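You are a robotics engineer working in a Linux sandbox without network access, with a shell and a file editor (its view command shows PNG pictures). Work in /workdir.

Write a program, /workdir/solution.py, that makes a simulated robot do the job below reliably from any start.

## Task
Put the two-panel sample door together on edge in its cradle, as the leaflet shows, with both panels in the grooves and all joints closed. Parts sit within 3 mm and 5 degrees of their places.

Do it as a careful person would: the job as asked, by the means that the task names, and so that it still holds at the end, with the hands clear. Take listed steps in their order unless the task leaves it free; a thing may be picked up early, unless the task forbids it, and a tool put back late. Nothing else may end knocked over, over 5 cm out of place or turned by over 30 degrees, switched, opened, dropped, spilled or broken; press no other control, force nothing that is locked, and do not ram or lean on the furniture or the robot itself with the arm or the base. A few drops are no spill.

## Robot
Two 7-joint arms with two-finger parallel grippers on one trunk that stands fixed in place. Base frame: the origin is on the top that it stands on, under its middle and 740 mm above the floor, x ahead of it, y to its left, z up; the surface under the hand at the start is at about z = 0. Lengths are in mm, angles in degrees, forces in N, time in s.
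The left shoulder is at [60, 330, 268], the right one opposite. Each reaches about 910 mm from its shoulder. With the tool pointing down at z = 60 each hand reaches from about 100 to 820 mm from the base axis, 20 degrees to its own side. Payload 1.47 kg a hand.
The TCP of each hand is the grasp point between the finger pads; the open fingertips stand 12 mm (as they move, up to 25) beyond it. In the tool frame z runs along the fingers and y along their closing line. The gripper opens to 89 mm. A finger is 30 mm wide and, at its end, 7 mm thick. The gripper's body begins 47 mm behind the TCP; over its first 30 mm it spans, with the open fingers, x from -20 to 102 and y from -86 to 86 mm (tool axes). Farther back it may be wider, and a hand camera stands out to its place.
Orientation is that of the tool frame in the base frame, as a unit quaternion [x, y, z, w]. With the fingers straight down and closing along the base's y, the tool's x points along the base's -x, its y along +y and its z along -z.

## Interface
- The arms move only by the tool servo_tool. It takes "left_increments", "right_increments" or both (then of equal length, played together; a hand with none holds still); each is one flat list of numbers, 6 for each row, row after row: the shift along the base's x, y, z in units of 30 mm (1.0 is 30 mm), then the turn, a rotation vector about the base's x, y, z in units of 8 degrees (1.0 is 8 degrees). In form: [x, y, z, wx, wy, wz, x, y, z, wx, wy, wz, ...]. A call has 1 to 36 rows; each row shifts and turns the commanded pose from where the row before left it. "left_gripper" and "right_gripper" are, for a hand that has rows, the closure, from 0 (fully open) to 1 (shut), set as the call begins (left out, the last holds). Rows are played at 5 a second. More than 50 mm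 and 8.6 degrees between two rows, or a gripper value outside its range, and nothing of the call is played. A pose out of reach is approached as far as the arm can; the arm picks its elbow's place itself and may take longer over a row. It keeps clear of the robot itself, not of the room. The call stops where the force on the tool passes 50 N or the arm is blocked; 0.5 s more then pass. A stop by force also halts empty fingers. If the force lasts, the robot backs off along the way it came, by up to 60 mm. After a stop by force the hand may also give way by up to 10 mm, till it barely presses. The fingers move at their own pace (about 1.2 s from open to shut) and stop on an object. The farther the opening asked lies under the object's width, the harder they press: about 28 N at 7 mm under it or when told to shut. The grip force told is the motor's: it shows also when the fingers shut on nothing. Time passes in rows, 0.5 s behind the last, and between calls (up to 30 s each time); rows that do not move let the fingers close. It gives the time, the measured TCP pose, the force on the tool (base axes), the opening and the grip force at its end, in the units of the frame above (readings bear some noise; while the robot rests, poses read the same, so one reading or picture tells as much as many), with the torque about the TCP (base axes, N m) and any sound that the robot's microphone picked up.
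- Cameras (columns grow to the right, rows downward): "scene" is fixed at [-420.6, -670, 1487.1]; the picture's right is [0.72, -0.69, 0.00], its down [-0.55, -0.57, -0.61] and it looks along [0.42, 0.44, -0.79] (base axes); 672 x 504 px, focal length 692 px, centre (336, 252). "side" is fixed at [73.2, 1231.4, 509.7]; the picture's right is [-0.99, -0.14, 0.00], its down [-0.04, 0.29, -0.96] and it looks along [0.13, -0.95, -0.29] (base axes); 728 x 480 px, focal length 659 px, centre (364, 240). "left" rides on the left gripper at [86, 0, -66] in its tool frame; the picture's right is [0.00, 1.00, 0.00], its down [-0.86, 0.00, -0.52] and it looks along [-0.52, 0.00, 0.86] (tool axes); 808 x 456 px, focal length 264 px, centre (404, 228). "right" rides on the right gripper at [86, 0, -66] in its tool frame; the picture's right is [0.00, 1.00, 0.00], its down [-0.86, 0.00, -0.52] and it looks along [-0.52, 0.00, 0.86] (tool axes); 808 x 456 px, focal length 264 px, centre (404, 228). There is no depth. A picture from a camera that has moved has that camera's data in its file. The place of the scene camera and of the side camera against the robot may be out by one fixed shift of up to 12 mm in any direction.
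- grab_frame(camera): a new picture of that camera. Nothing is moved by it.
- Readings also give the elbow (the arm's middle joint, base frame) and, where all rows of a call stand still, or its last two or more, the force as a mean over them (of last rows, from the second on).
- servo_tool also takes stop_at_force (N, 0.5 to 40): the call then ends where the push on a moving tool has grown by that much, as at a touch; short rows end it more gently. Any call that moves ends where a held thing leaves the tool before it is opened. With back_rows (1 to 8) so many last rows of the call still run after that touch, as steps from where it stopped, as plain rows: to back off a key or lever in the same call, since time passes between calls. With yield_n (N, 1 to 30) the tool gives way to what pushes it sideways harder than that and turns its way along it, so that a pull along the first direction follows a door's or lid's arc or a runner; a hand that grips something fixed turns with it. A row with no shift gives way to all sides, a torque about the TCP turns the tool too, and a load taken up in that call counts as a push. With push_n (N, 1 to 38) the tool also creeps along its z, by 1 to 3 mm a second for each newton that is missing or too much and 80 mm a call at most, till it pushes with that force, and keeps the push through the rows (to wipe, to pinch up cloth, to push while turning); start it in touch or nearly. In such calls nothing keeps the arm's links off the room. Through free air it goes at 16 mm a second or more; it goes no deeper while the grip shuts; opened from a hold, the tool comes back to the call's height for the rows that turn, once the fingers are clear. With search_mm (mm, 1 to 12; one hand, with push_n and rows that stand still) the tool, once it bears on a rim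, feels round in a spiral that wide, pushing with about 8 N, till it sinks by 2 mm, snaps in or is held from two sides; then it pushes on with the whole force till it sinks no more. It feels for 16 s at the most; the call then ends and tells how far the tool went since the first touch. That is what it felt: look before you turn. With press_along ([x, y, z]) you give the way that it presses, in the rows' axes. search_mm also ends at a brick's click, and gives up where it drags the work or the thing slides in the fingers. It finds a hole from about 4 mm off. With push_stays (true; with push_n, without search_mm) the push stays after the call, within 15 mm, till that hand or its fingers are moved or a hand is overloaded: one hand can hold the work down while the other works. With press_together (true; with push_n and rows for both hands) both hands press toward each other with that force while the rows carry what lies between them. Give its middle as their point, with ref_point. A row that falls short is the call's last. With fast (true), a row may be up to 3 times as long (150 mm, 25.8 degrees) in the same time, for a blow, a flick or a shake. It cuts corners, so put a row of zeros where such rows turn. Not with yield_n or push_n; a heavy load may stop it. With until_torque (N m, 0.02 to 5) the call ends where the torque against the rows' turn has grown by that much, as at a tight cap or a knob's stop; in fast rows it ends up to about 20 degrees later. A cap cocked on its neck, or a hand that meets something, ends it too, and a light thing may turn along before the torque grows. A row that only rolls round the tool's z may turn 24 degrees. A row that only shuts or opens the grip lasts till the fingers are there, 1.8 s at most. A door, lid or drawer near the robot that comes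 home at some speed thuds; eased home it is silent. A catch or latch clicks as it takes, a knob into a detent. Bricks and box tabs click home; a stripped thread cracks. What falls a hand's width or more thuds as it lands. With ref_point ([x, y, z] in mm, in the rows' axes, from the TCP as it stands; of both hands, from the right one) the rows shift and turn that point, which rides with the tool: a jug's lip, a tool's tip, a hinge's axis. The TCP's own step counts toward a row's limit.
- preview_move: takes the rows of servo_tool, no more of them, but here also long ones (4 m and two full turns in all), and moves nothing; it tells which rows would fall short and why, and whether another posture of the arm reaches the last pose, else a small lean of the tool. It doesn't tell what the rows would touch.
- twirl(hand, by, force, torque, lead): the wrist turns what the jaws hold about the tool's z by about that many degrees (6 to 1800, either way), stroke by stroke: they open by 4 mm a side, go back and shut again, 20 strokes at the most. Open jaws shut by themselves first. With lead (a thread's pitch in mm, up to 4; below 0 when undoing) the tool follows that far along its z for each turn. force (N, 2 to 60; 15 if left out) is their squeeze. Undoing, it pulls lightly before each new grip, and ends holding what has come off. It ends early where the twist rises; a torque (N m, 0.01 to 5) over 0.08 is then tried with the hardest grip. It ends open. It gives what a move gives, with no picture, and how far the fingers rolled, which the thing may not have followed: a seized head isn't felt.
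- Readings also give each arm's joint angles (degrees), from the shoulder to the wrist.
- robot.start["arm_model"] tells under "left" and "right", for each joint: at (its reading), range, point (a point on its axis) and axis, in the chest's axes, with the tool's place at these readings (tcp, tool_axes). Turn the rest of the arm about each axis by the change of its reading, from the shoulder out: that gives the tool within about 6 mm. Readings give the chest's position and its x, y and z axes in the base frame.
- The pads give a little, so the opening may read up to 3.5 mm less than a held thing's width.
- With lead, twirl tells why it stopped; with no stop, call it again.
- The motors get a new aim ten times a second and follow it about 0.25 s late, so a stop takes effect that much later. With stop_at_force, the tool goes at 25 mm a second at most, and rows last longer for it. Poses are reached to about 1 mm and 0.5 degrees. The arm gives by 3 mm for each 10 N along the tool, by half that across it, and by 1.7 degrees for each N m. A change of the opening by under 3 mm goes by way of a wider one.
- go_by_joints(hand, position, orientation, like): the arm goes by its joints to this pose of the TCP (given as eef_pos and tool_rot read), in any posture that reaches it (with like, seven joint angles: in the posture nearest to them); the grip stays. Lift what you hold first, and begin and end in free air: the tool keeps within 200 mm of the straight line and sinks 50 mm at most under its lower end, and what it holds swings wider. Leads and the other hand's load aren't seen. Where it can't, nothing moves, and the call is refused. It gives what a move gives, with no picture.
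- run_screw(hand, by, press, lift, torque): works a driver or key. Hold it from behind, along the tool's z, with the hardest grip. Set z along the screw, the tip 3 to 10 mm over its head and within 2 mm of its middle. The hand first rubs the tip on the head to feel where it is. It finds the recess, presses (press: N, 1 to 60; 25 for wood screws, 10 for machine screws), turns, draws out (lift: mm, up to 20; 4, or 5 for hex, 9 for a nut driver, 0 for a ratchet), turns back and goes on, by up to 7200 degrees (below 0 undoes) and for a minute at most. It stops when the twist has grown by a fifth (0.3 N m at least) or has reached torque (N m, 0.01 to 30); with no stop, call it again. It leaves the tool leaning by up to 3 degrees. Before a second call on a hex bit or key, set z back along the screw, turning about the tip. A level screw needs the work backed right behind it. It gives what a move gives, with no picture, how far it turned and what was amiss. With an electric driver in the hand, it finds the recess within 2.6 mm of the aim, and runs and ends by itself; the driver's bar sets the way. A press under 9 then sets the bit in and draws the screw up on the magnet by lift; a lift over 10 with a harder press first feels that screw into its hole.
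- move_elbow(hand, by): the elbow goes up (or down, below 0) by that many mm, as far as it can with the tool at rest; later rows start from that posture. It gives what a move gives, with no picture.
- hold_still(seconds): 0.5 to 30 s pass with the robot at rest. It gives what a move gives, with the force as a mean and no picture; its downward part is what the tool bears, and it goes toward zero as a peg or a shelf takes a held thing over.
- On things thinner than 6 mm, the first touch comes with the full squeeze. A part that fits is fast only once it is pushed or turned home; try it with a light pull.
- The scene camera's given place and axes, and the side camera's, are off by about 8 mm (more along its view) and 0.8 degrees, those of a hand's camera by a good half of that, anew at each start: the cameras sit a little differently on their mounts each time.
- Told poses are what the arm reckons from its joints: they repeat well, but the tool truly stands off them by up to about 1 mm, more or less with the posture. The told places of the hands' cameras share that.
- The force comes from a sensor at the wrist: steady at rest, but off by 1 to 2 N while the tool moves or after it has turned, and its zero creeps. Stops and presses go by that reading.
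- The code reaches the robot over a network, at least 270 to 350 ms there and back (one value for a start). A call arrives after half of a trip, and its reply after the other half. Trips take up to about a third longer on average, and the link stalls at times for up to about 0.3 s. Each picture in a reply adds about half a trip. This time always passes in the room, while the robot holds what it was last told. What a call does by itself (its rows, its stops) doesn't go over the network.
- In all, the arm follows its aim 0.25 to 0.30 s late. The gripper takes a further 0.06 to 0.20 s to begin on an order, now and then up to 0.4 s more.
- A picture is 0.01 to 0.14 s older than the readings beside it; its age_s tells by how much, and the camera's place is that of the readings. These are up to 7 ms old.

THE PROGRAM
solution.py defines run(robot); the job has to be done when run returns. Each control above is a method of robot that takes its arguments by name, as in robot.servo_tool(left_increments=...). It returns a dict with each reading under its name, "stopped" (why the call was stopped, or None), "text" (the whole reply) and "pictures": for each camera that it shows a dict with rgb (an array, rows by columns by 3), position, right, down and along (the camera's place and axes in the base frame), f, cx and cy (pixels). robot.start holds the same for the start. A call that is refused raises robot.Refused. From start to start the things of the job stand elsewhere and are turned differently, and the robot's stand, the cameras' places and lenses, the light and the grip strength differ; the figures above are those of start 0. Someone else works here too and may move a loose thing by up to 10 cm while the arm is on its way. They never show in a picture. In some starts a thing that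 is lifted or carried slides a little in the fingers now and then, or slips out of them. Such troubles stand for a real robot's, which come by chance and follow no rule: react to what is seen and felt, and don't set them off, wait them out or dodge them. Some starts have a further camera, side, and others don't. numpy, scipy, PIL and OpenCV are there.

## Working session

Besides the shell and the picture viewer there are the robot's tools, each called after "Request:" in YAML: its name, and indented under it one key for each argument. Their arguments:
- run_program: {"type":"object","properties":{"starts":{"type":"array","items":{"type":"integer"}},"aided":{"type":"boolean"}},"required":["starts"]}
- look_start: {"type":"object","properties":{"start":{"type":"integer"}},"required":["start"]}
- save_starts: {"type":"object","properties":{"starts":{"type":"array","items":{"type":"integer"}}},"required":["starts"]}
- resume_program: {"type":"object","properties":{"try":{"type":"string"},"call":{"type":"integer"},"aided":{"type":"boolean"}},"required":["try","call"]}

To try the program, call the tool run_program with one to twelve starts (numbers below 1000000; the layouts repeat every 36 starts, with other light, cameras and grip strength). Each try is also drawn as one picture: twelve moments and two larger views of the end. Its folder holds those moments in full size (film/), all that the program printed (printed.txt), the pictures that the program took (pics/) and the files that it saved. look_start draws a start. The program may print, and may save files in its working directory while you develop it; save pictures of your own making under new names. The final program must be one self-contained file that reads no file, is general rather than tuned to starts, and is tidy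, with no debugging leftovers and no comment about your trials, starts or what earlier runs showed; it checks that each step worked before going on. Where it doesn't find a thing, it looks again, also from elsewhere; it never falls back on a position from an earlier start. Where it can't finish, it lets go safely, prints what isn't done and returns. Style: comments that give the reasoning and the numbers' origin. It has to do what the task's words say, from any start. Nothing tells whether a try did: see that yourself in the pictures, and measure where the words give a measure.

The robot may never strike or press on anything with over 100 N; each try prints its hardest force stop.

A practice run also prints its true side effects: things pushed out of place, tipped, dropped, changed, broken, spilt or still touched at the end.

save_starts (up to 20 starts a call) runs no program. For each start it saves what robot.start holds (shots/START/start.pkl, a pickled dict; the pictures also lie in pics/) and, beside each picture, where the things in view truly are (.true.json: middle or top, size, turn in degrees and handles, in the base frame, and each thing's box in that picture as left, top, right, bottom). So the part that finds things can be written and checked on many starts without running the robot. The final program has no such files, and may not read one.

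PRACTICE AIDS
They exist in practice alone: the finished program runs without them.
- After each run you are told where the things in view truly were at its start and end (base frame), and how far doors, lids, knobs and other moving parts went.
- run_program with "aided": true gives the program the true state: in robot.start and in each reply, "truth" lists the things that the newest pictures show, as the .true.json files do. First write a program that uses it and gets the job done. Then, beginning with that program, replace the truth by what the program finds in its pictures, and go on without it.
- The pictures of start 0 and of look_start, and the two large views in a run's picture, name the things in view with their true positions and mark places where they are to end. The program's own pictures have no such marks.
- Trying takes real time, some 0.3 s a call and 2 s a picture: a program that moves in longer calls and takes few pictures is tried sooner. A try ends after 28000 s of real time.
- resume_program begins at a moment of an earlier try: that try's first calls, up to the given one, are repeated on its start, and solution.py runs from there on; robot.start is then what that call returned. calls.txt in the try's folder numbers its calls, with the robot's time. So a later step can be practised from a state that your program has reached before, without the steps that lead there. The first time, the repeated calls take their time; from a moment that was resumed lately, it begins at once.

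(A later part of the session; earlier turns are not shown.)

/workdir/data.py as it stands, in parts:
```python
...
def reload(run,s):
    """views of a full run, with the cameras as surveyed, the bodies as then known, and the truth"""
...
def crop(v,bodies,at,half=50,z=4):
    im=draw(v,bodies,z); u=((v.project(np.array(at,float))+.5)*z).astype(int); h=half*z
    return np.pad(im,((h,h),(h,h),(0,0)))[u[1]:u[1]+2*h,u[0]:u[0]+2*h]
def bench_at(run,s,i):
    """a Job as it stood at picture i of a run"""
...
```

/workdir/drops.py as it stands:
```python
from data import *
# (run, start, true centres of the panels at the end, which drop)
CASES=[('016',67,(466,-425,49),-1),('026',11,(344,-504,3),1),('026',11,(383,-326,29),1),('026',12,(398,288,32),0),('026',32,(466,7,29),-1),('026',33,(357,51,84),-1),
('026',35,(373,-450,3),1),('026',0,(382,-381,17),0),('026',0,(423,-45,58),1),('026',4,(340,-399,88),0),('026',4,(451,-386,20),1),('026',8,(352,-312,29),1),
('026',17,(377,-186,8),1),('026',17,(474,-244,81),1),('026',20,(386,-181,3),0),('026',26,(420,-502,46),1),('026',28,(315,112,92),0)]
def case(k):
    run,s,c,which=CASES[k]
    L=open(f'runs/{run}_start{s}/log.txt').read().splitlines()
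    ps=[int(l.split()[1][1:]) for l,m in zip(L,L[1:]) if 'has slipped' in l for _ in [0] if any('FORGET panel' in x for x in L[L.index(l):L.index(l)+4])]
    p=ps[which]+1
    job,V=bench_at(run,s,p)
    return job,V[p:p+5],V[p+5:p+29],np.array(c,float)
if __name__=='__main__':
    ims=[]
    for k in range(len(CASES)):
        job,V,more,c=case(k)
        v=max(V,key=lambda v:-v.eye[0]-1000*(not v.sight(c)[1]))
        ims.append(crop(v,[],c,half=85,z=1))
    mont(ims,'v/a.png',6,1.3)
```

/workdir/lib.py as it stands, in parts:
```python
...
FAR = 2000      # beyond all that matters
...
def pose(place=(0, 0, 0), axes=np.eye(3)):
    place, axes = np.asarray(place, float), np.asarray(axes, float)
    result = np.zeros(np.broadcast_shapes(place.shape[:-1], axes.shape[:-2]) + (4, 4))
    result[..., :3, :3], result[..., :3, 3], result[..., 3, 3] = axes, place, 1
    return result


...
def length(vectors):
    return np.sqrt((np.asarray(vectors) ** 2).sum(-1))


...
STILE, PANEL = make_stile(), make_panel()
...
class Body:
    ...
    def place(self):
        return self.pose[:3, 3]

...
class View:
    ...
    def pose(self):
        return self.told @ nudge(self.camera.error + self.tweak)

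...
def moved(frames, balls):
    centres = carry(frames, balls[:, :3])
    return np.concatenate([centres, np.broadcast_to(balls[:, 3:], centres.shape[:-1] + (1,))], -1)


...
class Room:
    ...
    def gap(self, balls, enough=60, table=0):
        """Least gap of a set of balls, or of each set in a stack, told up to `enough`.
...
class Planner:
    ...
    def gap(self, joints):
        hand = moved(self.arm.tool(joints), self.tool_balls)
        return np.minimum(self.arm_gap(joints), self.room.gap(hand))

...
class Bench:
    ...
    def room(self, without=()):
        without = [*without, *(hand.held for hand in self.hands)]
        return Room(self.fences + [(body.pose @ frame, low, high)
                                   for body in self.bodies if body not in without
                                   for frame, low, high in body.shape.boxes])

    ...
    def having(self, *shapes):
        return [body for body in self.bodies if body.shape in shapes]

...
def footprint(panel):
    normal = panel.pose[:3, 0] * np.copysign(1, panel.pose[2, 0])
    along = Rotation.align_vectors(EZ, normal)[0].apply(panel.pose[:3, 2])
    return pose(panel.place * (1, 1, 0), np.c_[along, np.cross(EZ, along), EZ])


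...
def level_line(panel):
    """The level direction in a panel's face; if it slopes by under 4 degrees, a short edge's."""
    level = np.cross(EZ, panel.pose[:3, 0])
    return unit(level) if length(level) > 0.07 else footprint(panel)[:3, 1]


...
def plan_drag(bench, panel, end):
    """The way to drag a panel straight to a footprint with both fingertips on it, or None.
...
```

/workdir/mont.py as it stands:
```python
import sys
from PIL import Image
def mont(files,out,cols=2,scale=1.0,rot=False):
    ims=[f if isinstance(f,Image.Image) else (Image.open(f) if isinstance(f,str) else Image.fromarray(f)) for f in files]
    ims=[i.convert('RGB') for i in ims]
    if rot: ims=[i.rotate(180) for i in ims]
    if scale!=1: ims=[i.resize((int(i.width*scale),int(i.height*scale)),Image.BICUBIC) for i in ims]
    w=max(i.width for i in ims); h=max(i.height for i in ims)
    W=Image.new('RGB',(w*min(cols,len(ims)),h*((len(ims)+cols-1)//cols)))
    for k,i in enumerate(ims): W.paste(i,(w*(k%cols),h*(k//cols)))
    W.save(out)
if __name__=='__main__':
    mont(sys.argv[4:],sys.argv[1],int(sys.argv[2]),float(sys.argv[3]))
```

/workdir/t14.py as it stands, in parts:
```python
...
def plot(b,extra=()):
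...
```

```bash
cd /workdir; ls runs/032_start33 runs/032_start33/film; cat data.py | head -80; cat t13.py; cat t14.py
```

```text
runs/032_start33:
calls.txt
film
film.png
log.txt
pics
printed.txt
record.pkl
solution.py

runs/032_start33/film:
00_0s.png
01_34s.png
02_109s.png
03_161s.png
04_237s.png
05_366s.png
06_515s.png
07_786s.png
08_922s.png
09_1080s.png
10_1332s.png
11_1490s.png
import os; os.environ['OFFLINE']='1'; os.environ.setdefault('OMP_NUM_THREADS','1'); os.environ.setdefault('OPENBLAS_NUM_THREADS','1')
import glob,json,pickle,time,sys
from PIL import Image
from lib import *
from mont import mont
cv2.setNumThreads(1)
def records(d):
    out=[]
    with open(d+'/record.pkl','rb') as f:
        while True:
            try: out.append(pickle.load(f))
            except EOFError: return out
def survey_dir(s): return sorted(glob.glob(f'/workdir/runs/00[6-9]_start{s}'))[0]
def load(d):
    R=records(d); st=R[0][1]
    cams={h:Camera(R[0][2][h],pose(st[h+'_eef_pos'],Rotation.from_quat(st[h+'_tool_rot']).as_matrix())) for h in ('left','right')}
    files=[f for f in sorted(glob.glob(d+'/pics/*.png'),key=lambda f:int(f.split('/')[-1].split('_')[0])) if '/000_' not in f and ('left' in f or 'right' in f)]
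    views=[]
    for r,f in zip([r for r in R if r[0]=='view'],files):
        p=dict(r[2]); p['rgb']=np.array(Image.open(f).convert('RGB'))
        v=View(cams[r[1]],p,r[3]); v.state=r[4]; v.file=f; v.hand=r[1]; views.append(v)
    return cams,views,R
def truth(s):
    th={}
    for f in sorted(glob.glob(f'/workdir/shots/{s%36}/pics/*.true.json')):
        for t in json.load(open(f))['things']: th[(t['name'],tuple(t['centre']))]=t
    return list(th.values())
def true_cradle(s):
    p=max([t['centre'] for t in truth(s) if 'primed' in t['name']])
    return np.array([round((p[0]-65)/25)*25,round((p[1]+320)/10)*10,0.])
def draw(v,bodies,z=1,lines=(),mask=False):
    im=cv2.resize(v.rgb,None,fx=z,fy=z,interpolation=cv2.INTER_CUBIC)
    if mask: im[cv2.resize(np.uint8(v.clear_to==FAR),None,fx=z,fy=z)==0,1]=160
    for b in bodies:
        for u in v.project(b.points()[v.visible(b,bodies)]):
            cv2.circle(im,tuple(int(round(x)) for x in (u+.5)*z-.5),0 if z<2 else 1,(255,0,0),-1)
    for l in lines:
        u=((v.project(l)+.5)*z-.5).clip(-1e4,1e4).round().astype(int)
        cv2.line(im,tuple(u[0].tolist()),tuple(u[1].tolist()),(255,0,255),1)
    return im
import re
SH={v:k for k,v in NAMES.items()}
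def reload(run,s):
    """views of a full run, with the cameras as surveyed, the bodies as then known, and the truth"""
    d=f'/workdir/runs/{run}_start{s}'; cams,views,R=load(d)
    line=[l for l in open(d+'/log.txt') if 'surveyed' in l][0]
    for h,m in zip(('left','right'),re.findall(r'array\(\[(.*?)\]\)',line)):
        cams[h].error=np.array(eval(m)); cams[h].table_warmth=np.median([np.percentile(v.warmth,15) for v in views[:12] if v.hand==h])
    T={r[1]:r[2] for r in R if r[0]=='truth'}
    for i,(v,r) in enumerate(zip(views,[r for r in R if r[0]=='view'])):
        v.bodies=[Body(SH[n],p) for n,p in r[5]]; v.truth=T.get(i)
    return cams,views
def crop(v,bodies,at,half=50,z=4):
    im=draw(v,bodies,z); u=((v.project(np.array(at,float))+.5)*z).astype(int); h=half*z
    return np.pad(im,((h,h),(h,h),(0,0)))[u[1]:u[1]+2*h,u[0]:u[0]+2*h]
def bench_at(run,s,i):
    """a Job as it stood at picture i of a run"""
    cams,V=reload(run,s); R=records(f'/workdir/runs/{run}_start{s}')
    class Rb: Refused=Exception; start=dict(R[0][1],pictures=R[0][2])
    job=Job(Rb); b=job.bench
    for h in b.hands: h.camera=cams[h.name]
    b.bodies=V[i].bodies; b.cradle=b.bodies[0]; b.overview=V[:12]; b.fence_in(); b.state=V[i].state
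    return job,V
"""planning for the recorded drops: drags are taken to work"""
from drops import *
import lib
from multiprocessing import Pool
def state(k):
    job,V,more,c=case(k); b=job.bench; f=f'meas/dropb{k}.pkl'
    if not os.path.exists(f):
        for p in b.parts():
            if b.has_gone(V,p): b.forget(p)
        b.find_parts(V,b.lines(V)); pickle.dump([(NAMES[x.shape],x.pose) for x in b.bodies],open(f,'wb'))
    b.bodies=[Body(SH[n],p) for n,p in pickle.load(open(f,'rb'))]; b.cradle=b.bodies[0]
    return job,min(b.having(PANEL),key=lambda p:length(p.place-c))
def one(k):
    lib.log=lambda *a:None
    job,p=state(k); b=job.bench; seat=[s for s in job.empty_seats() if s.shape is PANEL][0]; t=time.time()
    o=f'{k} {p.place.round()} tilt{np.degrees(np.arccos(abs(p.pose[2,0]))):.0f} up{job.uppermost(p) is p:d}:'
    for _ in range(6):
        if job.plan_seating(p,p.pose,seat): o+=' seat'; break
        if job.plan_aside(p,seat): o+=' rack'; break
        pl=plan_retrieval(b,p,[(job.goal(seat),seat.travel)]+[(x,20) for x in job.resting_poses(p,seat)])
        if not pl: o+=' NONE'; break
        if isinstance(pl,Drag):
            o+=f' {pl.hand.name[0]}{difference(footprint(p),pl.end)[[0,1,5]].round()}'
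            p.pose=pl.end@FLAT
            if b.free_room(p,p.pose[None])[0]<-5:
                p.pose=max((pl.end@pose(s*6*EX)@FLAT for s in (1,-1)),key=lambda q:b.free_room(p,q[None])[0])
        else: o+=f' TIP{pl.hand.name[0]}{p.place.round()}'; break
    return o+f' {time.time()-t:.0f}s'
if __name__=='__main__':
    with Pool(2) as p:
        for r in p.imap(one,[int(a) for a in sys.argv[1:]] or range(len(CASES))): print(' '.join(r.split()),flush=True)
from t13 import *
def plot(b,extra=()):
    c=b.cradle.place; im=np.full((230,330,3),255,np.uint8)
    def px(p): return np.c_[(c[1]+660-p[:,1])/4,(c[0]+450-p[:,0])/4].round().astype(np.int32)
    def poly(P,col,fill=True):
        h=cv2.convexHull(px(P))
        cv2.fillConvexPoly(im,h,col) if fill else cv2.polylines(im,[h],True,col)
    poly(grid(*b.extent.T,[0]),(200,210,240))
    for x in b.bodies:
        for f,l,h in x.shape.boxes: poly(carry(x.pose@f,grid(*zip(l,h))),(255,0,0) if x.shape is PANEL else (150,110,60) if x.shape is not LEAFLET else (120,120,120))
    for q in [MAST_BALLS[0],*[h.arm.column[0] for h in b.hands]]: cv2.circle(im,tuple(px(q[None])[0].tolist()),int(q[3]/4),(0,0,0),-1)
    for p,col in extra: poly(carry(p@FLAT,PANEL.corners),col,False)
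    return im
if __name__=='__main__':
  lib.log=lambda *a:None
  ims=[]
  for k in map(int,sys.argv[1:]):
    job,p=state(k); b=job.bench; seat=[s for s in job.empty_seats() if s.shape is PANEL][0]
    D=docks_near(b,p.place); n=len(D); D=D[b.free_room(p,D@pose(STANDOFF*EX)@FLAT)>RUB]
    ok=[bool(plan_tipping(b,p,d,job.goal(seat),seat.travel+ARRIVAL)) for d in D]
    print(k,n,len(D),sum(ok),bool(plan_drag(b,p,footprint(p))))
    ims.append(plot(b,[(d,(0,160,0) if o else (255,0,255)) for d,o in zip(D,ok)]))
  mont(ims,'v/a.png',3,1.3)
```

```bash
cd /workdir; cat > t16.py <<'E'
from data import *
ims=[]
for s,i,at in ((33,125,(420,200,23)),(33,126,(420,200,23)),(11,94,(469,-284,58)),(11,95,(469,-284,58)),(11,97,(477,-249,51)),(32,123,(503,203,62)),(32,124,(503,203,62)),(32,126,(513,238,58))):
    cams,V=reload('032',s); v=V[i]
    ims.append(crop(v,[],at,110,2))
mont(ims,'v/a.png',4,0.8)
E
python3 t16.py
```

```text
Traceback (most recent call last):
  File "/workdir/t16.py", line 6, in <module>
    mont(ims,'v/a.png',4,0.8)
    ~~~~^^^^^^^^^^^^^^^^^^^^^
  File "/workdir/mont.py", line 7, in mont
    if scale!=1: ims=[i.resize((int(i.width*scale),int(i.height*scale)),Image.BICUBIC) for i in ims]
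                      ~~~~~~~~^^^^^^^^^^^^^^^^^^^^^^^^^^^^^^^^^^^^^^^^^^^^^^^^^^^^^^^^
ValueError: height and width must be > 0
```

View /workdir/v/a.png

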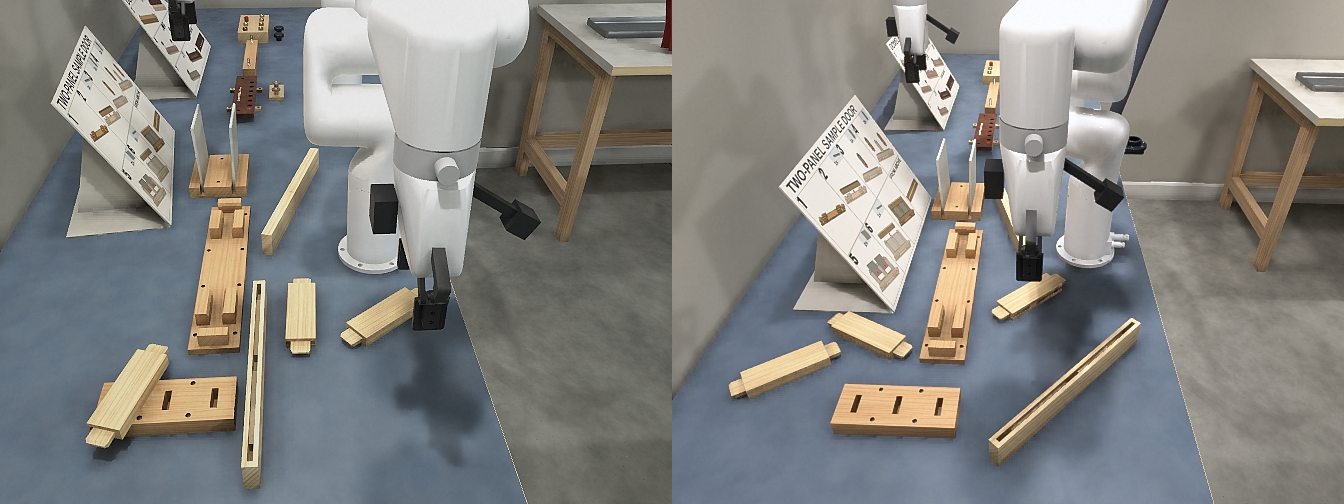

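```bash
cd /workdir; cat > t16.py <<'E'
from data import *
ims=[]
for s,ii,at in ((33,(125,126),(420,200,23)),(11,(94,95,97),(469,-284,58)),(32,(123,124,126),(503,203,62))):
    cams,V=reload('032',s)
    for i in ii:
        c=crop(V[i],[],at,110,2)
        ims.append(c if c.shape[:2]==(440,440) else cv2.resize(V[i].rgb,(440,440)))
mont(ims,'v/a.png',4,0.8)
E
python3 t16.py
```

```text
(no output)
```

View /workdir/v/a.png

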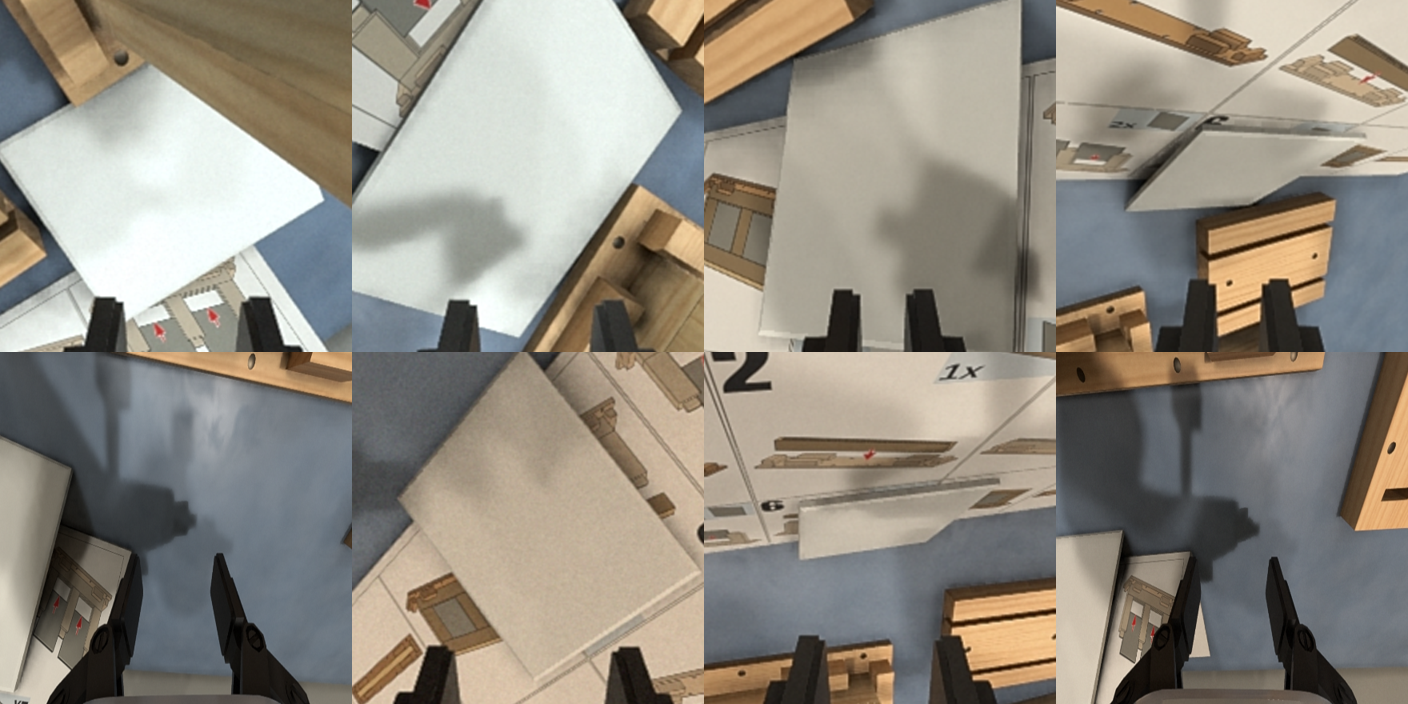

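```bash
cd /workdir; cat src/4_robot.py; sed -n '/^class Room/,$p' src/3_arm.py
```

```text
# ----------------------------------------------------------------------------------------------
# The robot: checked moves and aimed pictures.
# ----------------------------------------------------------------------------------------------

ROW_UNITS = np.array([30, 30, 30, 8, 8, 8])


class Trouble(Exception):
    """A step didn't go as planned. The job goes on from what a new look shows."""


class Hand:
    """One arm with its gripper and camera."""

    def __init__(self, name, bench):
        self.name, self.bench = name, bench
        self.arm = Arm(bench.state["arm_model"][name], bench.state["chest position"])
        self.camera = Camera(bench.state["pictures"][name], self.tool)
        self.aim = self.tool                    # the commanded pose, from which new rows count
        self.held, self.grip = None, None       # a body, and its pose in the tool frame
        self.width = 0                          # of that body, between the pads

    def reading(self, what):
        return np.array(self.bench.state[f"{self.name}_{what}"], float)

    @property
    def tool(self):
        axes = Rotation.from_quat(self.reading("tool_rot")).as_matrix()
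        return pose(self.reading("eef_pos"), axes)

    @property
    def joints(self):
        return self.reading("joint angles")

    @property
    def opening(self):
        return float(self.reading("opening").clip(0, FULL_OPENING))

    @property
    def other(self):
        return next(hand for hand in self.bench.hands if hand is not self)

    def tool_balls(self):
        load = [part_balls(self.held.shape, self.grip)] if self.held else []
        return np.concatenate([hand_balls(self.opening)] + load)

    def balls(self, joints):
        """The whole arm in a posture, with what it holds."""
        hand = moved(self.arm.tool(joints), self.tool_balls())
        return np.concatenate([self.arm.column, *self.arm.balls(joints), hand[hand[:, 3] > 5]])

    def planner(self, other_postures=None, without=()):
        """A planner among the things, with the other arm as it stands or in given postures."""
        others = [self.other.balls(joints) for joints in other_postures or [self.other.joints]]
        return Planner(self.arm, self.tool_balls(), self.bench.room(without),
                       np.concatenate([MAST_BALLS, *others]))

    def approach(self, tools, opening, part):
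        """The posture, within reach of the parked arm, from which the tool can run through some
        poses at a part; None if there is none."""
        planner = self.planner([PARKED], [part])
        planner.tool_balls = hand_balls(opening)
        stroke = planner.stroke(tools)
        if stroke and planner.path(PARKED, stroke[1], 18, self.bench.random):
            return stroke[1]
        return None

    def reach(self, goal, margin=30):
        """Go by the joints to a posture, round all that is known to be in the way. Returns
        whether there was such a way."""
        for _ in range(3):
            if np.abs(goal - self.joints).max() < 25 and max(apart(self.aim, self.arm.tool(goal))) < 2:
                return True
            path = self.planner().path(self.joints, goal, margin, self.bench.random)
            if path is None:
                log("    NO PATH", margin, self.name, self.joints.round(1).tolist(), goal.round(1).tolist(), self.other.joints.round(1).tolist())  # DEV
                return False
            here = path.pop(0)
            while path and np.abs(here - self.joints).max() < 25:       # else plan anew
                if self.leg(here, path[0]):
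                    here = path.pop(0)
                else:
                    path.insert(0, (here + path[0]) / 2)
        return False

    def travel(self, goal):
        if not any(self.reach(goal, margin) for margin in (30, 22, 15, 12)):
            raise Trouble(f"the {self.name} arm finds no clear way")

    def leg(self, start, end):
        """Run the joints evenly from one posture to another. Returns False if that is too far
        for one go: go_by_joints won't bow out by 200 mm or sink by 50, so stay well inside."""
        tools = self.arm.tool(np.linspace(start, end, 15))
        tips, target = tools[:, :3, 3], tools[-1]
        bow = length(tips - np.linspace(tips[0], tips[-1], 15)).max()
        if bow > 110 or tips[[0, -1], 2].min() - tips[:, 2].min() > 25:
            return False
        try:
            stop = self.bench.call(
                "go_by_joints", hand=self.name, like=end.tolist(), position=tips[-1].tolist(),
                orientation=Rotation.from_matrix(target[:3, :3]).as_quat().tolist())
            self.aim = self.tool if stop else target
        except self.bench.robot.Refused:
            log("    REFUSED", self.name, self.joints.round(1).tolist(), end.round(1).tolist(), self.other.joints.round(1).tolist(), self.opening, bool(self.held))  # DEV
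            if np.abs(end - start).max() > 15:
                return False
            stop = self.slide(target)       # so short a leg is nearly straight
        log("    leg", self.name, target[:3, 3].round(), end.round(), "off %.0f" % np.abs(self.joints - end).max(), "open", self.opening, stop or "")  # DEV
        self.check_hold()
        if stop and "left the tool" not in stop:
            # Something unknown stands ahead: fence it off, so as not to run into it again.
            ahead = self.tool[:3, 3] + 90 * unit(tips[-1] - self.tool[:3, 3])
            self.bench.fences.append((pose(ahead), np.array([-50, -50, -FAR]), np.full(3, 50)))
            self.bench.unsure.append(ahead)
            raise Trouble(f"the {self.name} arm was stopped on its way")
        return True

    def gripping(self):
        """Whether the fingers still press on what they took. The pads give by up to 3.5 mm."""
        return self.reading("grip_force") > 5 and self.opening > max(self.width - 5, 1.5)

    def check_hold(self):
        if self.held and not self.gripping():
            raise Trouble("a part has slipped out of the fingers")

    def park(self):
        if not self.reach(PARKED):
            if not self.other.held:     # that arm may be what bars the way
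                self.other.reach(PARKED)
            self.travel(PARKED)

    def slide(self, target, step=20, **options):
        """Move the tool straight to a pose, by `step` mm a row; returns why it stopped, if so."""
        six = difference(self.aim, target)
        count = int(max(length(six[:3]) / step, length(six[3:]) / min(step, 6))) + 1
        for done in range(0, count, 36):
            rows = (six / count / ROW_UNITS).tolist() * min(36, count - done)
            stop = self.bench.call("servo_tool", **{f"{self.name}_increments": rows}, **options)
            log("    slide", self.name, six.round(1), "left", difference(self.tool, target).round(1), "F", self.reading("wrist_force"), "open", self.opening, stop or "")  # DEV
            if stop:
                break
        if stop and "on the row's line" in stop:
            share = (self.tool - self.aim)[:3, 3] @ six[:3] / (six[:3] @ six[:3] + 0.1)
            self.aim = between(self.aim, target, np.clip(share, 0, 1))
        else:
            self.aim = self.tool if stop else target
        self.check_hold()
        return stop

    def press(self, tools, force, direction, **options):
        """Play the steps between some tool poses while the tool keeps pushing in a direction;
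        returns why it stopped, if so."""
        rows = np.array([difference(*pair) for pair in zip(tools, tools[1:])]) / ROW_UNITS
        for some in np.array_split(rows, (len(rows) + 35) // 36):
            stop = self.bench.call("servo_tool", push_n=force, press_along=direction.tolist(),
                                   **{f"{self.name}_increments": some.ravel().tolist()}, **options)
            log("    press", self.name, (some.sum(0) * ROW_UNITS).round(1), "left", difference(self.tool, tools[-1]).round(1), "F", self.reading("wrist_force"), stop or "")  # DEV
            self.aim = self.tool
            if stop:
                return stop
        return None

    def open_to(self, opening):
        closure = float(np.clip(1 - opening / FULL_OPENING, 0, 1))
        self.bench.call("servo_tool", **{f"{self.name}_increments": [0] * 6,
                                         f"{self.name}_gripper": closure})
        log("    open_to", opening, "->", self.opening, "grip", self.reading("grip_force"), "F", self.reading("wrist_force"))  # DEV

    def snap(self):
        self.bench.call("hold_still", seconds=0.5)      # the picture must match the told pose
        picture = self.bench.robot.grab_frame(camera=self.name)["pictures"][self.name]
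        covers = [MAST_BALLS]
        for hand in self.bench.hands:
            covers += [hand.arm.column, hand.arm.balls(hand.joints)[1] - (0, 0, 0, 8),
                       moved(hand.tool, hand_balls(hand.opening))]
        record("view", self.name, picture, np.concatenate(covers), self.bench.state, [(NAMES[b.shape], b.pose) for b in self.bench.bodies])  # DEV
        view = View(self.camera, picture, np.concatenate(covers))
        self.bench.notice(view)
        return view

    def vantages(self, points, eyes, planner):
        """Costs and postures for the best few of some looks at a set of points, the best first.

        eyes: pairs of a cost and a place for the camera.
        """
        target, best = points.mean(0), []
        for wish, eye in sorted(eyes, key=first):
            if len(best) == 8:
                break
            sight = np.c_[np.linspace(target + 45 * unit(eye - target), eye, 40), np.zeros(40)]
            if min(planner.room.gap(sight), ball_gap(sight, planner.robot_balls),
                   ball_gap(sight, self.arm.column)) < 2:
                continue
            found = []
            for roll in range(0, 360, 30):
                tool = self.camera.tool_pose(eye, target, roll)
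                if planner.room.gap(moved(tool, planner.tool_balls)) > 28:
                    missed = 1 - self.camera.takes_in(tool, points).mean()
                    found += [(wish + cost + 4 * missed, joints) for cost, joints
                              in planner.ranked_postures(tool, self.joints, margin=22)[:1]]
            best += sorted(found, key=first)[:1]
        return sorted(best, key=first)
class Room:
    """The table top and a list of boxes, each as (pose, low corner, high corner)."""

    def __init__(self, boxes):
        self.boxes = [(inverse(where @ pose((low + high) / 2)), (high - low) / 2)
                      for where, low, high in boxes]

    def gap(self, balls, enough=60, table=0):
        """Least gap of a set of balls, or of each set in a stack, told up to `enough`.

        table: the height at which to reckon with the table's top.
        """
        centres, radii = balls[..., :3].reshape(-1, 3), balls[..., 3].ravel()
        gaps = np.minimum(centres[:, 2] - radii - table, enough)
        middle, size = (centres.max(0) + centres.min(0)) / 2, np.ptp(centres, axis=0) / 2
        for to_box, half in self.boxes:
            clear = np.abs(carry(to_box, middle[None])[0]) - half - np.abs(to_box[:3, :3]) @ size
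            if clear.max() > enough + radii.max():
                continue
            beyond = np.abs(to_box[:3, :3] @ centres.T + to_box[:3, 3:]) - half[:, None]
            most = beyond.max(0)
            near = np.flatnonzero(most - radii < gaps)
            distance = length(np.maximum(beyond[:, near].T, 0)) + np.minimum(most[near], 0)
            gaps[near] = np.minimum(gaps[near], distance - radii[near])
        return gaps.reshape(balls.shape[:-1]).min(-1)


class Arm:
    """Kinematics of one arm. Joint angles are as the robot reads them, singly or in stacks."""

    def __init__(self, model, chest):
        self.shoulder = np.add(chest, model["point"][0])
        self.limits = np.array(model["range"], float)
        # The rolling joints of the left arm count the other way round.
        self.signs = np.where(np.arange(7) % 2, 1, np.sign(model["axis"][0][2]))
        self.column = np.array([(*self.shoulder[:2], z, 66 if z == 0 else 52)
                                for z in range(0, 300, 40)], float)
        self.beaten = []        # postures on the latest paths: the way in is a way out again

    def _links(self, joints):
        """Each link's axes, and the places of elbow, wrist and TCP."""
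        joints, links = joints * self.signs, [np.eye(3)]
        for i in range(7):
            links.append(links[-1] @ turn(EY if i % 2 else EZ, joints[..., i]))
        elbow = self.shoulder + links[3] @ UPPER_ARM
        wrist = elbow + links[4] @ FOREARM
        return links, elbow, wrist, wrist + links[6] @ HAND

    def tool(self, joints):
        links, _, _, tcp = self._links(joints)
        return pose(tcp, links[7] * (-1, -1, 1))

    def balls(self, joints):
        """Balls round the upper arm, and round the rest. The housings bulge sideways."""
        links, elbow, wrist, _ = self._links(joints)
        upper = [(0, y, z, 56) for y in both(68) for z in (0, 60, 120)] + [(0, 0, 200, 62)]
        fore = [(x, y, z, 54) for y in both(52) for x, z in ((0, 0), (-70, 50))]
        fore += [(-77.5, 0, z, 54) for z in (120, 175, 230, 285)]
        hinge = [(0, y, 0, 46) for y in both(42)]
        return (moved(pose(self.shoulder, links[2]), np.array(upper, float)),
                np.concatenate([moved(pose(elbow, links[4]), np.array(fore, float)),
                                moved(pose(wrist, links[5]), np.array(hinge, float))], -2))

    def jacobian(self, joints):
        """The tool's shift (mm) and turn (degrees) for one degree of each joint."""
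        links, elbow, wrist, tcp = self._links(joints)
        pivots = [self.shoulder] * 3 + [elbow, wrist, wrist, tcp]
        axes = np.stack([links[i][..., :, 1 if i % 2 == 0 else 2] for i in range(1, 8)], -2)
        levers = np.stack([tcp - pivot for pivot in pivots], -2)
        columns = np.concatenate([np.radians(np.cross(axes, levers)), axes], -1)
        return np.swapaxes(columns, -1, -2) * self.signs

    def slack(self, joints):
        """Degrees to the nearest end of a joint's range; the elbow is straight at 23."""
        slack = np.minimum(joints - self.limits[:, 0], self.limits[:, 1] - joints).min(-1)
        return np.minimum(slack, joints[..., 3] - 35)

    def postures(self, target):
        """The postures that reach a tool pose, solved in closed form for each 4 degrees of
        the last joint: it fixes the wrist's place, whose distance gives the elbow's angle."""
        q7 = np.arange(-168.0, 169, 4)
        link6 = target[:3, :3] @ turn(EZ, 180 - q7)
        reach = target[:3, 3] - link6 @ HAND - self.shoulder
        upper, fore = length(UPPER_ARM), length(FOREARM)
        bend = (length(reach) ** 2 - upper ** 2 - fore ** 2) / (2 * upper * fore)
        straight = np.arccos(unit(UPPER_ARM) @ unit(FOREARM))
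        q4 = np.degrees(np.arccos(bend.clip(-1, 1)) + straight)
        in4, in6 = turn(EY, -q4) @ UPPER_ARM + FOREARM, np.einsum("nij,ni->nj", link6, reach)
        lean = in4[:, 2] / np.hypot(in6[:, 0], in6[:, 2])
        found = []
        for side in both(1):
            q6 = np.degrees(side * np.arccos(lean.clip(-1, 1)) - np.arctan2(in6[:, 0], in6[:, 2]))
            in5 = np.einsum("nij,nj->ni", turn(EY, q6), in6)
            q5 = np.degrees(np.arctan2(in4[:, 1], in4[:, 0]) - np.arctan2(in5[:, 1], in5[:, 0]))
            link3 = link6 @ turn(EY, -q6) @ turn(EZ, -q5) @ turn(EY, -q4)
            q1 = np.degrees(np.arctan2(link3[:, 1, 2], link3[:, 0, 2]))
            q2 = np.degrees(np.arccos(link3[:, 2, 2].clip(-1, 1)))
            q3 = np.degrees(np.arctan2(link3[:, 2, 1], -link3[:, 2, 0]))
            for shoulder in (np.c_[q1, q2, q3], np.c_[q1 + 180, -q2, q3 + 180]):
                found.append(np.c_[shoulder, q4, q5, q6, q7][np.maximum(abs(bend), abs(lean)) < 1])
        found = wrap(np.concatenate(found)) * self.signs
        return found[self.slack(found) > 5]

    def strain(self, joints):
        """How awkward postures are: near a joint's end or a singularity, with the elbow low,
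        the forearm twisted or the arm turned backward."""
        scaled = self.jacobian(joints) / np.array([5, 5, 5, 1, 1, 1])[:, None]
        ease = np.linalg.svd(scaled, compute_uv=False)[..., -1]
        elbow_height = self._links(joints)[1][..., 2]
        return (np.maximum(0, 30 - self.slack(joints)) / 15 + np.maximum(0, 0.3 - ease) * 10
                + np.maximum(0, 480 - elbow_height) / 150 + np.abs(joints[..., 4]) / 200
                + np.maximum(0, np.abs(joints[..., 0] + joints[..., 2]) - 105) / 25)

    def follow(self, joints, *targets):
        """The postures on the tool's straight ways to one target after another, or None if a
        joint's end is in the way.

        The least joint motion is taken at each step, as the robot's own servo does.
        """
        way = [joints]
        for start, target in zip([self.tool(joints), *targets], targets):
            steps = int(max(np.divide(apart(start, target), (15, 5)))) + 1
            for share in np.r_[np.arange(1, steps + 1) / steps, 1]:
                wanted = difference(self.tool(way[-1]), between(start, target, share))
                change = np.linalg.pinv(self.jacobian(way[-1])) @ wanted
                way.append(way[-1] + change)
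                if np.abs(change).max() > 20 or self.slack(way[-1]) < 4:
                    return None
        return np.array(way)


def clear_route(costs, is_clear, tries):
    """The nodes of a route from node 0 to node 1, without needless stops, or None.

    Checking a leg takes time, so only the cheapest route's are checked; those that aren't clear
    are struck out, and so on.
    """
    is_clear = cache(is_clear)
    for _ in range(tries):
        onward, route = dijkstra(costs, indices=1, return_predecessors=True)[1], [0]
        while onward[route[-1]] >= 0:
            route.append(onward[route[-1]])
        blocked = [(i, j) for i, j in zip(route, route[1:]) if not is_clear(i, j)]
        if not blocked:
            break
        for i, j in blocked:
            costs[i, j] = costs[j, i] = np.inf
    if blocked or route[-1] != 1:
        return None
    short = [0]
    while short[-1] != 1:
        short.append(next(j for j in route[::-1] if is_clear(short[-1], j)))
    return short


class Planner:
    """Clearances and paths of one arm that bears given balls, among given things."""

    def __init__(self, arm, tool_balls, room, robot_balls):
        self.arm, self.tool_balls, self.room, self.robot_balls = arm, tool_balls, room, robot_balls

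    def arm_gap(self, joints):
        """Least gap of the links to anything, and of the hand to the robot."""
        upper, fore = self.arm.balls(joints)
        hand = moved(self.arm.tool(joints), self.tool_balls[self.tool_balls[:, 3] > 5])
        outer = np.concatenate([fore, hand], -2)
        return np.min([self.room.gap(fore), ball_gap(hand, upper),
                       ball_gap(outer, np.r_[self.robot_balls, self.arm.column]),
                       ball_gap(upper, self.robot_balls), self.room.gap(upper) + 20], 0)

    def gap(self, joints):
        hand = moved(self.arm.tool(joints), self.tool_balls)
        return np.minimum(self.arm_gap(joints), self.room.gap(hand))

    def ranked_postures(self, target, near=None, margin=8):
        """Clear postures for a tool pose with their costs, the best first."""
        joints = self.arm.postures(target)
        if len(joints):
            gaps = self.arm_gap(joints)
            joints, gaps = joints[gaps > margin], gaps[gaps > margin]
        if not len(joints):
            return []
        costs = self.arm.strain(joints) + np.maximum(0, 45 - gaps) / 30
        if near is not None:
            costs = costs + length((joints - near) * JOINT_WEIGHTS) / 250
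        return [(costs[i], joints[i]) for i in np.argsort(costs)]

    def stroke(self, tools, near=None):
        """Cost and first posture of a clear run straight from tool pose to tool pose, or None."""
        tried = []
        for cost, joints in self.ranked_postures(tools[-1], near):
            if any(np.abs(joints - other).max() < 15 for other in tried):
                continue
            tried.append(joints)
            way = self.arm.follow(joints, *tools[-2::-1])
            gap = 0 if way is None else self.arm_gap(way).min()
            if gap > 8:
                return cost + self.arm.strain(way[-1]) / 2 + max(0, 35 - gap) / 15, way[-1]
            if len(tried) == 4:
                break
        return None

    def waypoints(self, ends, margin, random):
        """Clear, everyday postures about and above the way between two, and their gaps."""
        joints = ends[0] + (ends[1] - ends[0]) * random.uniform(-0.2, 1.2, (900, 1)).clip(0, 1)
        easing = (PARKED - joints) * random.random((900, 1)) * (0, 1, 1, 1, 1, 1, 0)
        easing[:, 0] = -easing[:, 2]        # joints 1 and 3 together give the arm's bearing
        joints += easing + random.normal(size=joints.shape) * random.uniform(3, 30, (900, 1))
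        for end, some in zip(ends, (joints[:400:4], joints[1:400:4])):
            # Ways out of a tight place: the tool shifted without a turn, and the elbow swung.
            jacobian = self.arm.jacobian(end)
            some[:] = (end + random.normal(70 * EZ, 50, (100, 3)) @ np.linalg.pinv(jacobian).T[:3]
                       + random.normal(0, 25, (100, 1)) * np.linalg.svd(jacobian)[2][-1])
        # Near a singularity, or with the tool upturned, go_by_joints may take another posture.
        tame = ((self.arm.slack(joints) > 10) & (np.abs(joints[:, 1]) < 50)
                & (np.abs(joints[:, 5]) > 25) & (self.arm.tool(joints)[:, 2, 2] < -0.4))
        rises = [self.arm.follow(end, shifted(self.arm.tool(end), by * EZ))
                 for end in ends for by in (40, 90, 160)]
        joints = np.array([rise[-1] for rise in rises if rise is not None]
                          + [*self.arm.beaten[-50:], *joints[tame], *ends])
        gaps = self.gap(joints)
        return joints[gaps > margin + 2][:400], gaps[gaps > margin + 2][:400]

    def path(self, start, goal, margin, random):
        """Postures between which the joints may run evenly, or None.

        The path keeps the margin, except near an end that is itself closer to something.
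        """
        ends = np.array([start, goal])
        end_gaps = self.gap(ends)

        def clear(a, b):
            way = np.linspace(a, b, int(np.abs(b - a).max() / 2.5) + 2)
            for some in (way[3::6], way):
                off = np.abs(some[:, None] - ends).max(-1)
                wanted = np.minimum(margin, (end_gaps - 2 + off * margin / 75).min(-1))
                if len(some) and (self.gap(some) < wanted).any():
                    return False
            return True

        if clear(start, goal):
            return [start, goal]
        nodes, gaps = self.waypoints(ends, margin, random)
        nodes, gaps = np.r_[ends, nodes], np.r_[end_gaps, gaps]
        spots = np.c_[nodes * JOINT_WEIGHTS, self.arm.tool(nodes)[:, :3, 3] / 5]
        costs = length(spots[:, None] - spots) ** 1.5 * (150 - gaps[:, None] - gaps) + 1
        route = clear_route(costs, lambda i, j: clear(nodes[i], nodes[j]), 120)
        if route is None:
            return None
        self.arm.beaten += list(nodes[route[1:-1]])
        return list(nodes[route])
```

```bash
cd /workdir; cat > t17.py <<'E'
from t14 import *
job,V=bench_at('032',33,127); b=job.bench
p=min(b.having(PANEL),key=lambda p:length(p.place-(420,200,23)))
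print(p.pose.round(2), level_line(p))
print('drag here',bool(plan_drag(b,p,footprint(p))))
here=footprint(p); room=b.room([p]); outline=np.pad(PANEL.probes[::5],((0,0),(0,1)))
for d in range(-120,121,20):
    e=pose(d*level_line(p))
    print(d, room.gap(moved(e@p.pose,outline),table=-FAR).round(1), bool(plan_drag(b,p,e@here)))
ims=[plot(b)]
job,V=bench_at('032',12,-3); b=job.bench
p=min(b.having(PANEL),key=lambda p:length(p.place-(393,648,23))); print(p.pose.round(2))
ims.append(plot(b))
mont(ims,'v/a.png',3,1.6)
E
python3 t17.py; sed -n '/INJECTED/,$p' runs/032_start12/log.txt | grep -A4 "pick" | tail -22 | cut -c1-330
```

```text
[[  0.35  -0.93   0.07 420.39]
 [ -0.02   0.07   1.   200.32]
 [ -0.94  -0.35   0.    23.34]
 [  0.     0.     0.     1.  ]] [ 0.07  1.   -0.  ]
drag here False
-120 -8.4 False
-100 -8.4 False
-80 -8.4 False
-60 -8.4 False
-40 -7.6 False
-20 -6.3 False
0 -1.0 False
20 -0.9 False
40 -0.9 False
60 -0.8 False
80 -0.7 False
100 5.6 False
120 7.1 False
[[  0.33   0.9   -0.29 393.2 ]
 [  0.1    0.28   0.96 647.31]
 [  0.94  -0.34   0.01  23.48]
 [  0.     0.     0.     1.  ]]
[c378 p91 t794 u158] open_to 14.00 -> 13.60 grip 0.1 F [-0.5 -0.1 -0.3]
[c379 p91 t796 u158] leg left [310. 734. 117.] [-79. 14. 8. 123. 42. 55. 124.] off 2 open 13.60
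[c380 p91 t800 u158] leg left [245. 692. 110.] [-120. 25. 26. 132. 59. 74. -51.] off 3 open 13.60
[c381 p91 t802 u158] leg left [245. 692. 70.] [-118. 32. 25. 130. 58. 71. -54.] off 3 open 13.60
--
[c416 p100 t869 u173] pick left cost 6.57 tcp [ 0. 70.62 61.27] z [ 0. -0.87 -0.5 ] width 6.00 to [388. 151. 78.] 14.00 30.00
[c417 p100 t873 u173] open_to 14.00 -> 14.10 grip 0.0 F [-0.4 0.2 2. ]
[c418 p100 t874 u173] leg left [327. 754. 183.] [-58. 22. 8. 95. -17. 82. -21.] off 2 open 14.10
[c419 p100 t878 u173] leg left [256. 728. 109.] [-114. 25. 24. 126. 58. 70. -48.] off 3 open 14.10
[c420 p100 t879 u173] leg left [245. 691. 71.] [-118. 31. 24. 130. 59. 71. -54.] off 3 open 14.10
--
[c453 p109 t947 u188] pick left cost 7.07 tcp [ 0. 70.62 -61.27] z [ 0. -0.87 0.5 ] width 6.00 to [388. 151. 78.] 14.00 30.00
[c454 p109 t951 u188] open_to 14.00 -> 14.10 grip 0.0 F [ 1.3 -0.8 0. ]
[c455 p109 t952 u188] leg left [324. 755. 160.] [-85. 19. 6. 115. 56. 71. 128.] off 1 open 14.10
[c456 p109 t954 u188] leg left [248. 704. 71.] [-101. 32. 8. 123. 60. 80. 125.] off 3 open 14.10
[c459 p110 t959 u188] slide left [ 65.4 -9.5 -23. -0. 0. -0. ] left [-1. 0.8 -0.8 -0.1 -0.2 0.1] F [-0.1 -0.2 -0.4] open 14.10
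--
[c492 p118 t1027 u205] pick left cost 6.65 tcp [ 0. -70.62 61.27] z [ 0. 0.87 -0.5 ] width 6.00 to [388. 151. 78.] 14.00 30.00
[c493 p118 t1031 u205] open_to 14.00 -> 14.10 grip 0.1 F [-2. 1.8 1. ]
[c494 p118 t1033 u205] leg left [358. 721. 133.] [-69. 25. 16. 100. 1. 74. -15.] off 2 open 14.10
[c495 p118 t1035 u205] leg left [256. 728. 109.] [-114. 25. 24. 126. 58. 70. -48.] off 3 open 14.10
[c496 p118 t1036 u205] leg left [245. 691. 70.] [-117. 31. 24. 130. 59. 71. -54.] off 3 open 14.10
```

View /workdir/v/a.png

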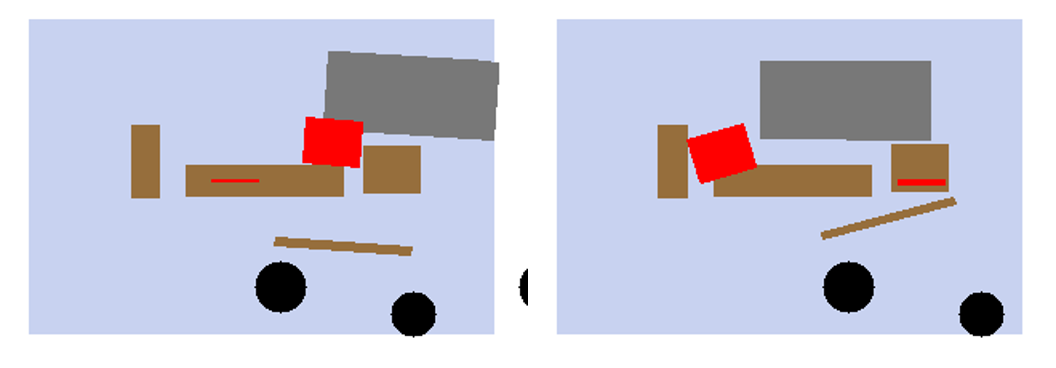

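```bash
cd /workdir; cat > t18.py <<'E'
from data import *
for s in (0,11,32):
    cams,V=reload('032',s)
    last=None
    for i,v in enumerate(V):
        for t in (v.truth or []) if isinstance(v.truth,list) else (v.truth or {}).get('things',[]):
            if 'leaf' in t['name'] or 'card' in t['name']:
                c=np.round(t['centre'])
                if abs(c[1]-V[20].bodies[0].place[1])<500 and (last is None or length(c-last)>2): print(s,i,t['name'],c,t.get('turn')); last=c
print({t['name'] for v in V for t in (v.truth or [])})
E
python3 t18.py 2>&1 | tail -20; cat drops.py; cat ed.py
```

```text
0 8 leaflet [ 579. -181.  133.] None
0 101 leaflet [ 598. -182.  133.] None
11 7 leaflet [ 542. -336.  133.] None
11 97 leaflet [ 559. -336.  133.] None
32 0 leaflet [578. 187. 133.] None
32 126 leaflet [594. 192. 133.] None
{'door end rail', 'twin-grooved door rail', 'small primed panel', 'thick washer', 'grooved door stile', 'leaflet', 'drilled jig plate'}
from data import *
# (run, start, true centres of the panels at the end, which drop)
CASES=[('016',67,(466,-425,49),-1),('026',11,(344,-504,3),1),('026',11,(383,-326,29),1),('026',12,(398,288,32),0),('026',32,(466,7,29),-1),('026',33,(357,51,84),-1),
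('026',35,(373,-450,3),1),('026',0,(382,-381,17),0),('026',0,(423,-45,58),1),('026',4,(340,-399,88),0),('026',4,(451,-386,20),1),('026',8,(352,-312,29),1),
('026',17,(377,-186,8),1),('026',17,(474,-244,81),1),('026',20,(386,-181,3),0),('026',26,(420,-502,46),1),('026',28,(315,112,92),0)]
def case(k):
    run,s,c,which=CASES[k]
    L=open(f'runs/{run}_start{s}/log.txt').read().splitlines()
    ps=[int(l.split()[1][1:]) for l,m in zip(L,L[1:]) if 'has slipped' in l for _ in [0] if any('FORGET panel' in x for x in L[L.index(l):L.index(l)+4])]
    p=ps[which]+1
    job,V=bench_at(run,s,p)
    return job,V[p:p+5],V[p+5:p+29],np.array(c,float)
if __name__=='__main__':
    ims=[]
    for k in range(len(CASES)):
        job,V,more,c=case(k)
        v=max(V,key=lambda v:-v.eye[0]-1000*(not v.sight(c)[1]))
        ims.append(crop(v,[],c,half=85,z=1))
    mont(ims,'v/a.png',6,1.3)
def sub(f,a,b,n=1):
    f='/workdir/src/'+f if not f.startswith('/') else f
    s=open(f).read(); assert s.count(a)>=1,(f,a); open(f,'w').write(s.replace(a,b,n))
def span(f,a,b,new):
    """replace from the start of a up to the start of b (None: the end)"""
    f='/workdir/src/'+f
    s=open(f).read(); i=s.index(a); j=len(s) if b is None else s.index(b,i+1); open(f,'w').write(s[:i]+new+s[j:])
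```

```bash
cd /workdir; cp -r src keep/src_032; sed -n '1,/^class Room/p' src/3_arm.py
```

```text
# ----------------------------------------------------------------------------------------------
# The arms: kinematics, clearances and paths. The robot keeps clear of itself but not of the
# room, so every move is first checked here, with the arm as balls and the room as boxes.
# ----------------------------------------------------------------------------------------------

# Shoulder to elbow, elbow to wrist and wrist to TCP with all joints at zero (from arm_model).
UPPER_ARM, FOREARM, HAND = np.array([[52.5, 0, 293], [-77.5, 0, 342.5], [-76, 0, 246.8]])
FULL_OPENING = 89.0
PARKED = np.array([-75.0, -30, 0, 110, 0, 100, 0])      # hand high up, out on the arm's own side
JOINT_WEIGHTS = np.array([1, 1, 1, 1, 0.7, 0.7, 0.4])   # what a degree of each joint costs


def fingertip(opening):
    """How far the tips stand beyond the TCP: they swing on 55 mm links, from 12 up to 25."""
    return np.sqrt(55 ** 2 - (opening / 2 - 9.5) ** 2) - 30


def finger_balls(opening):
    """Rows of x, y, z and radius in the tool frame: 30 x 38 x 7 pads, their backs and links."""
    tip, inner = fingertip(opening), opening / 2
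    link = np.array([0, np.interp(opening, (0, 45, 89), (44, 65, 78)),
                     np.interp(opening, (0, 45, 89), (-41, -50, -65)), 11])
    knuckle = np.array([0, inner + 13, tip - 45, 13])
    balls = [(x, inner + 3.5, tip - z, 3.5) for x in np.linspace(-11.5, 11.5, 5)
             for z in np.linspace(3.5, 34.5, 6) if abs(x) > 11 or z < 10]
    balls += [(x, inner + y, tip, 0) for x in both(15) for y in (0, 6)]
    balls += [(0, inner + 7.5, tip - z, 7.5) for z in (18, 25, 32)]
    balls = np.array(balls + [knuckle, (knuckle + link) / 2, link])
    return np.r_[balls, balls * (1, -1, 1, 1)]


# The gripper's body, the box on its back, the camera on its strut and the wrist, as measured
# in pictures of one hand taken by the other.
PALM_BALLS = np.array(
    [(x, y, -56, 10) for x in both(11) for y in (-43, -22, 0, 22, 43)]
    + [(0, y, -72, 25) for y in (-30, 0, 30)] + [(0, y, -100, 34) for y in both(22)]
    + [(0, y, -132, 40) for y in both(13)] + [(0, 0, -z, 43) for z in (165, 200, 235, 268)]
    + [(-42, y, z, 18) for y in both(8) for z in (-89, -106)]
    + [(94, 0, -79, 26), (60, 0, -103, 15), (0, 46, -163, 14)], float)


def hand_balls(opening):
    return np.r_[finger_balls(opening), PALM_BALLS]


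def part_balls(shape, where=pose()):
    """Balls that fill a part, for the checks while it is carried."""
    radius = max(shape.high[0], 8)
    spans = [np.linspace(*both(half - radius), int(half / 12) + 2) for half in shape.high[1:]]
    centres = carry(where, grid([0], *spans))
    return np.c_[centres, np.full(len(centres), radius + 2)]


def moved(frames, balls):
    centres = carry(frames, balls[:, :3])
    return np.concatenate([centres, np.broadcast_to(balls[:, 3:], centres.shape[:-1] + (1,))], -1)


def ball_gap(balls, others):
    """Least gap between two sets of balls; either may be a stack of sets."""
    a, b = balls[..., :3], others[..., :3]
    square = (a * a).sum(-1)[..., None] + (b * b).sum(-1)[..., None, :]
    distance = np.sqrt(np.abs(square - 2 * a @ np.swapaxes(b, -1, -2)))
    return (distance - balls[..., 3:] - others[..., None, :, 3]).min((-1, -2))


# The mast between the arms: its foot, the plate on it and the pole that leans back.
MAST_BALLS = np.array([(-10, 0, 20, 56), (-10, 0, 70, 48), (50, 0, 108, 38), (-85, 0, 108, 55)]
                      + [(15 - z / 4, 0, z, 38) for z in range(100, 950, 50)], float)


class Room:
```

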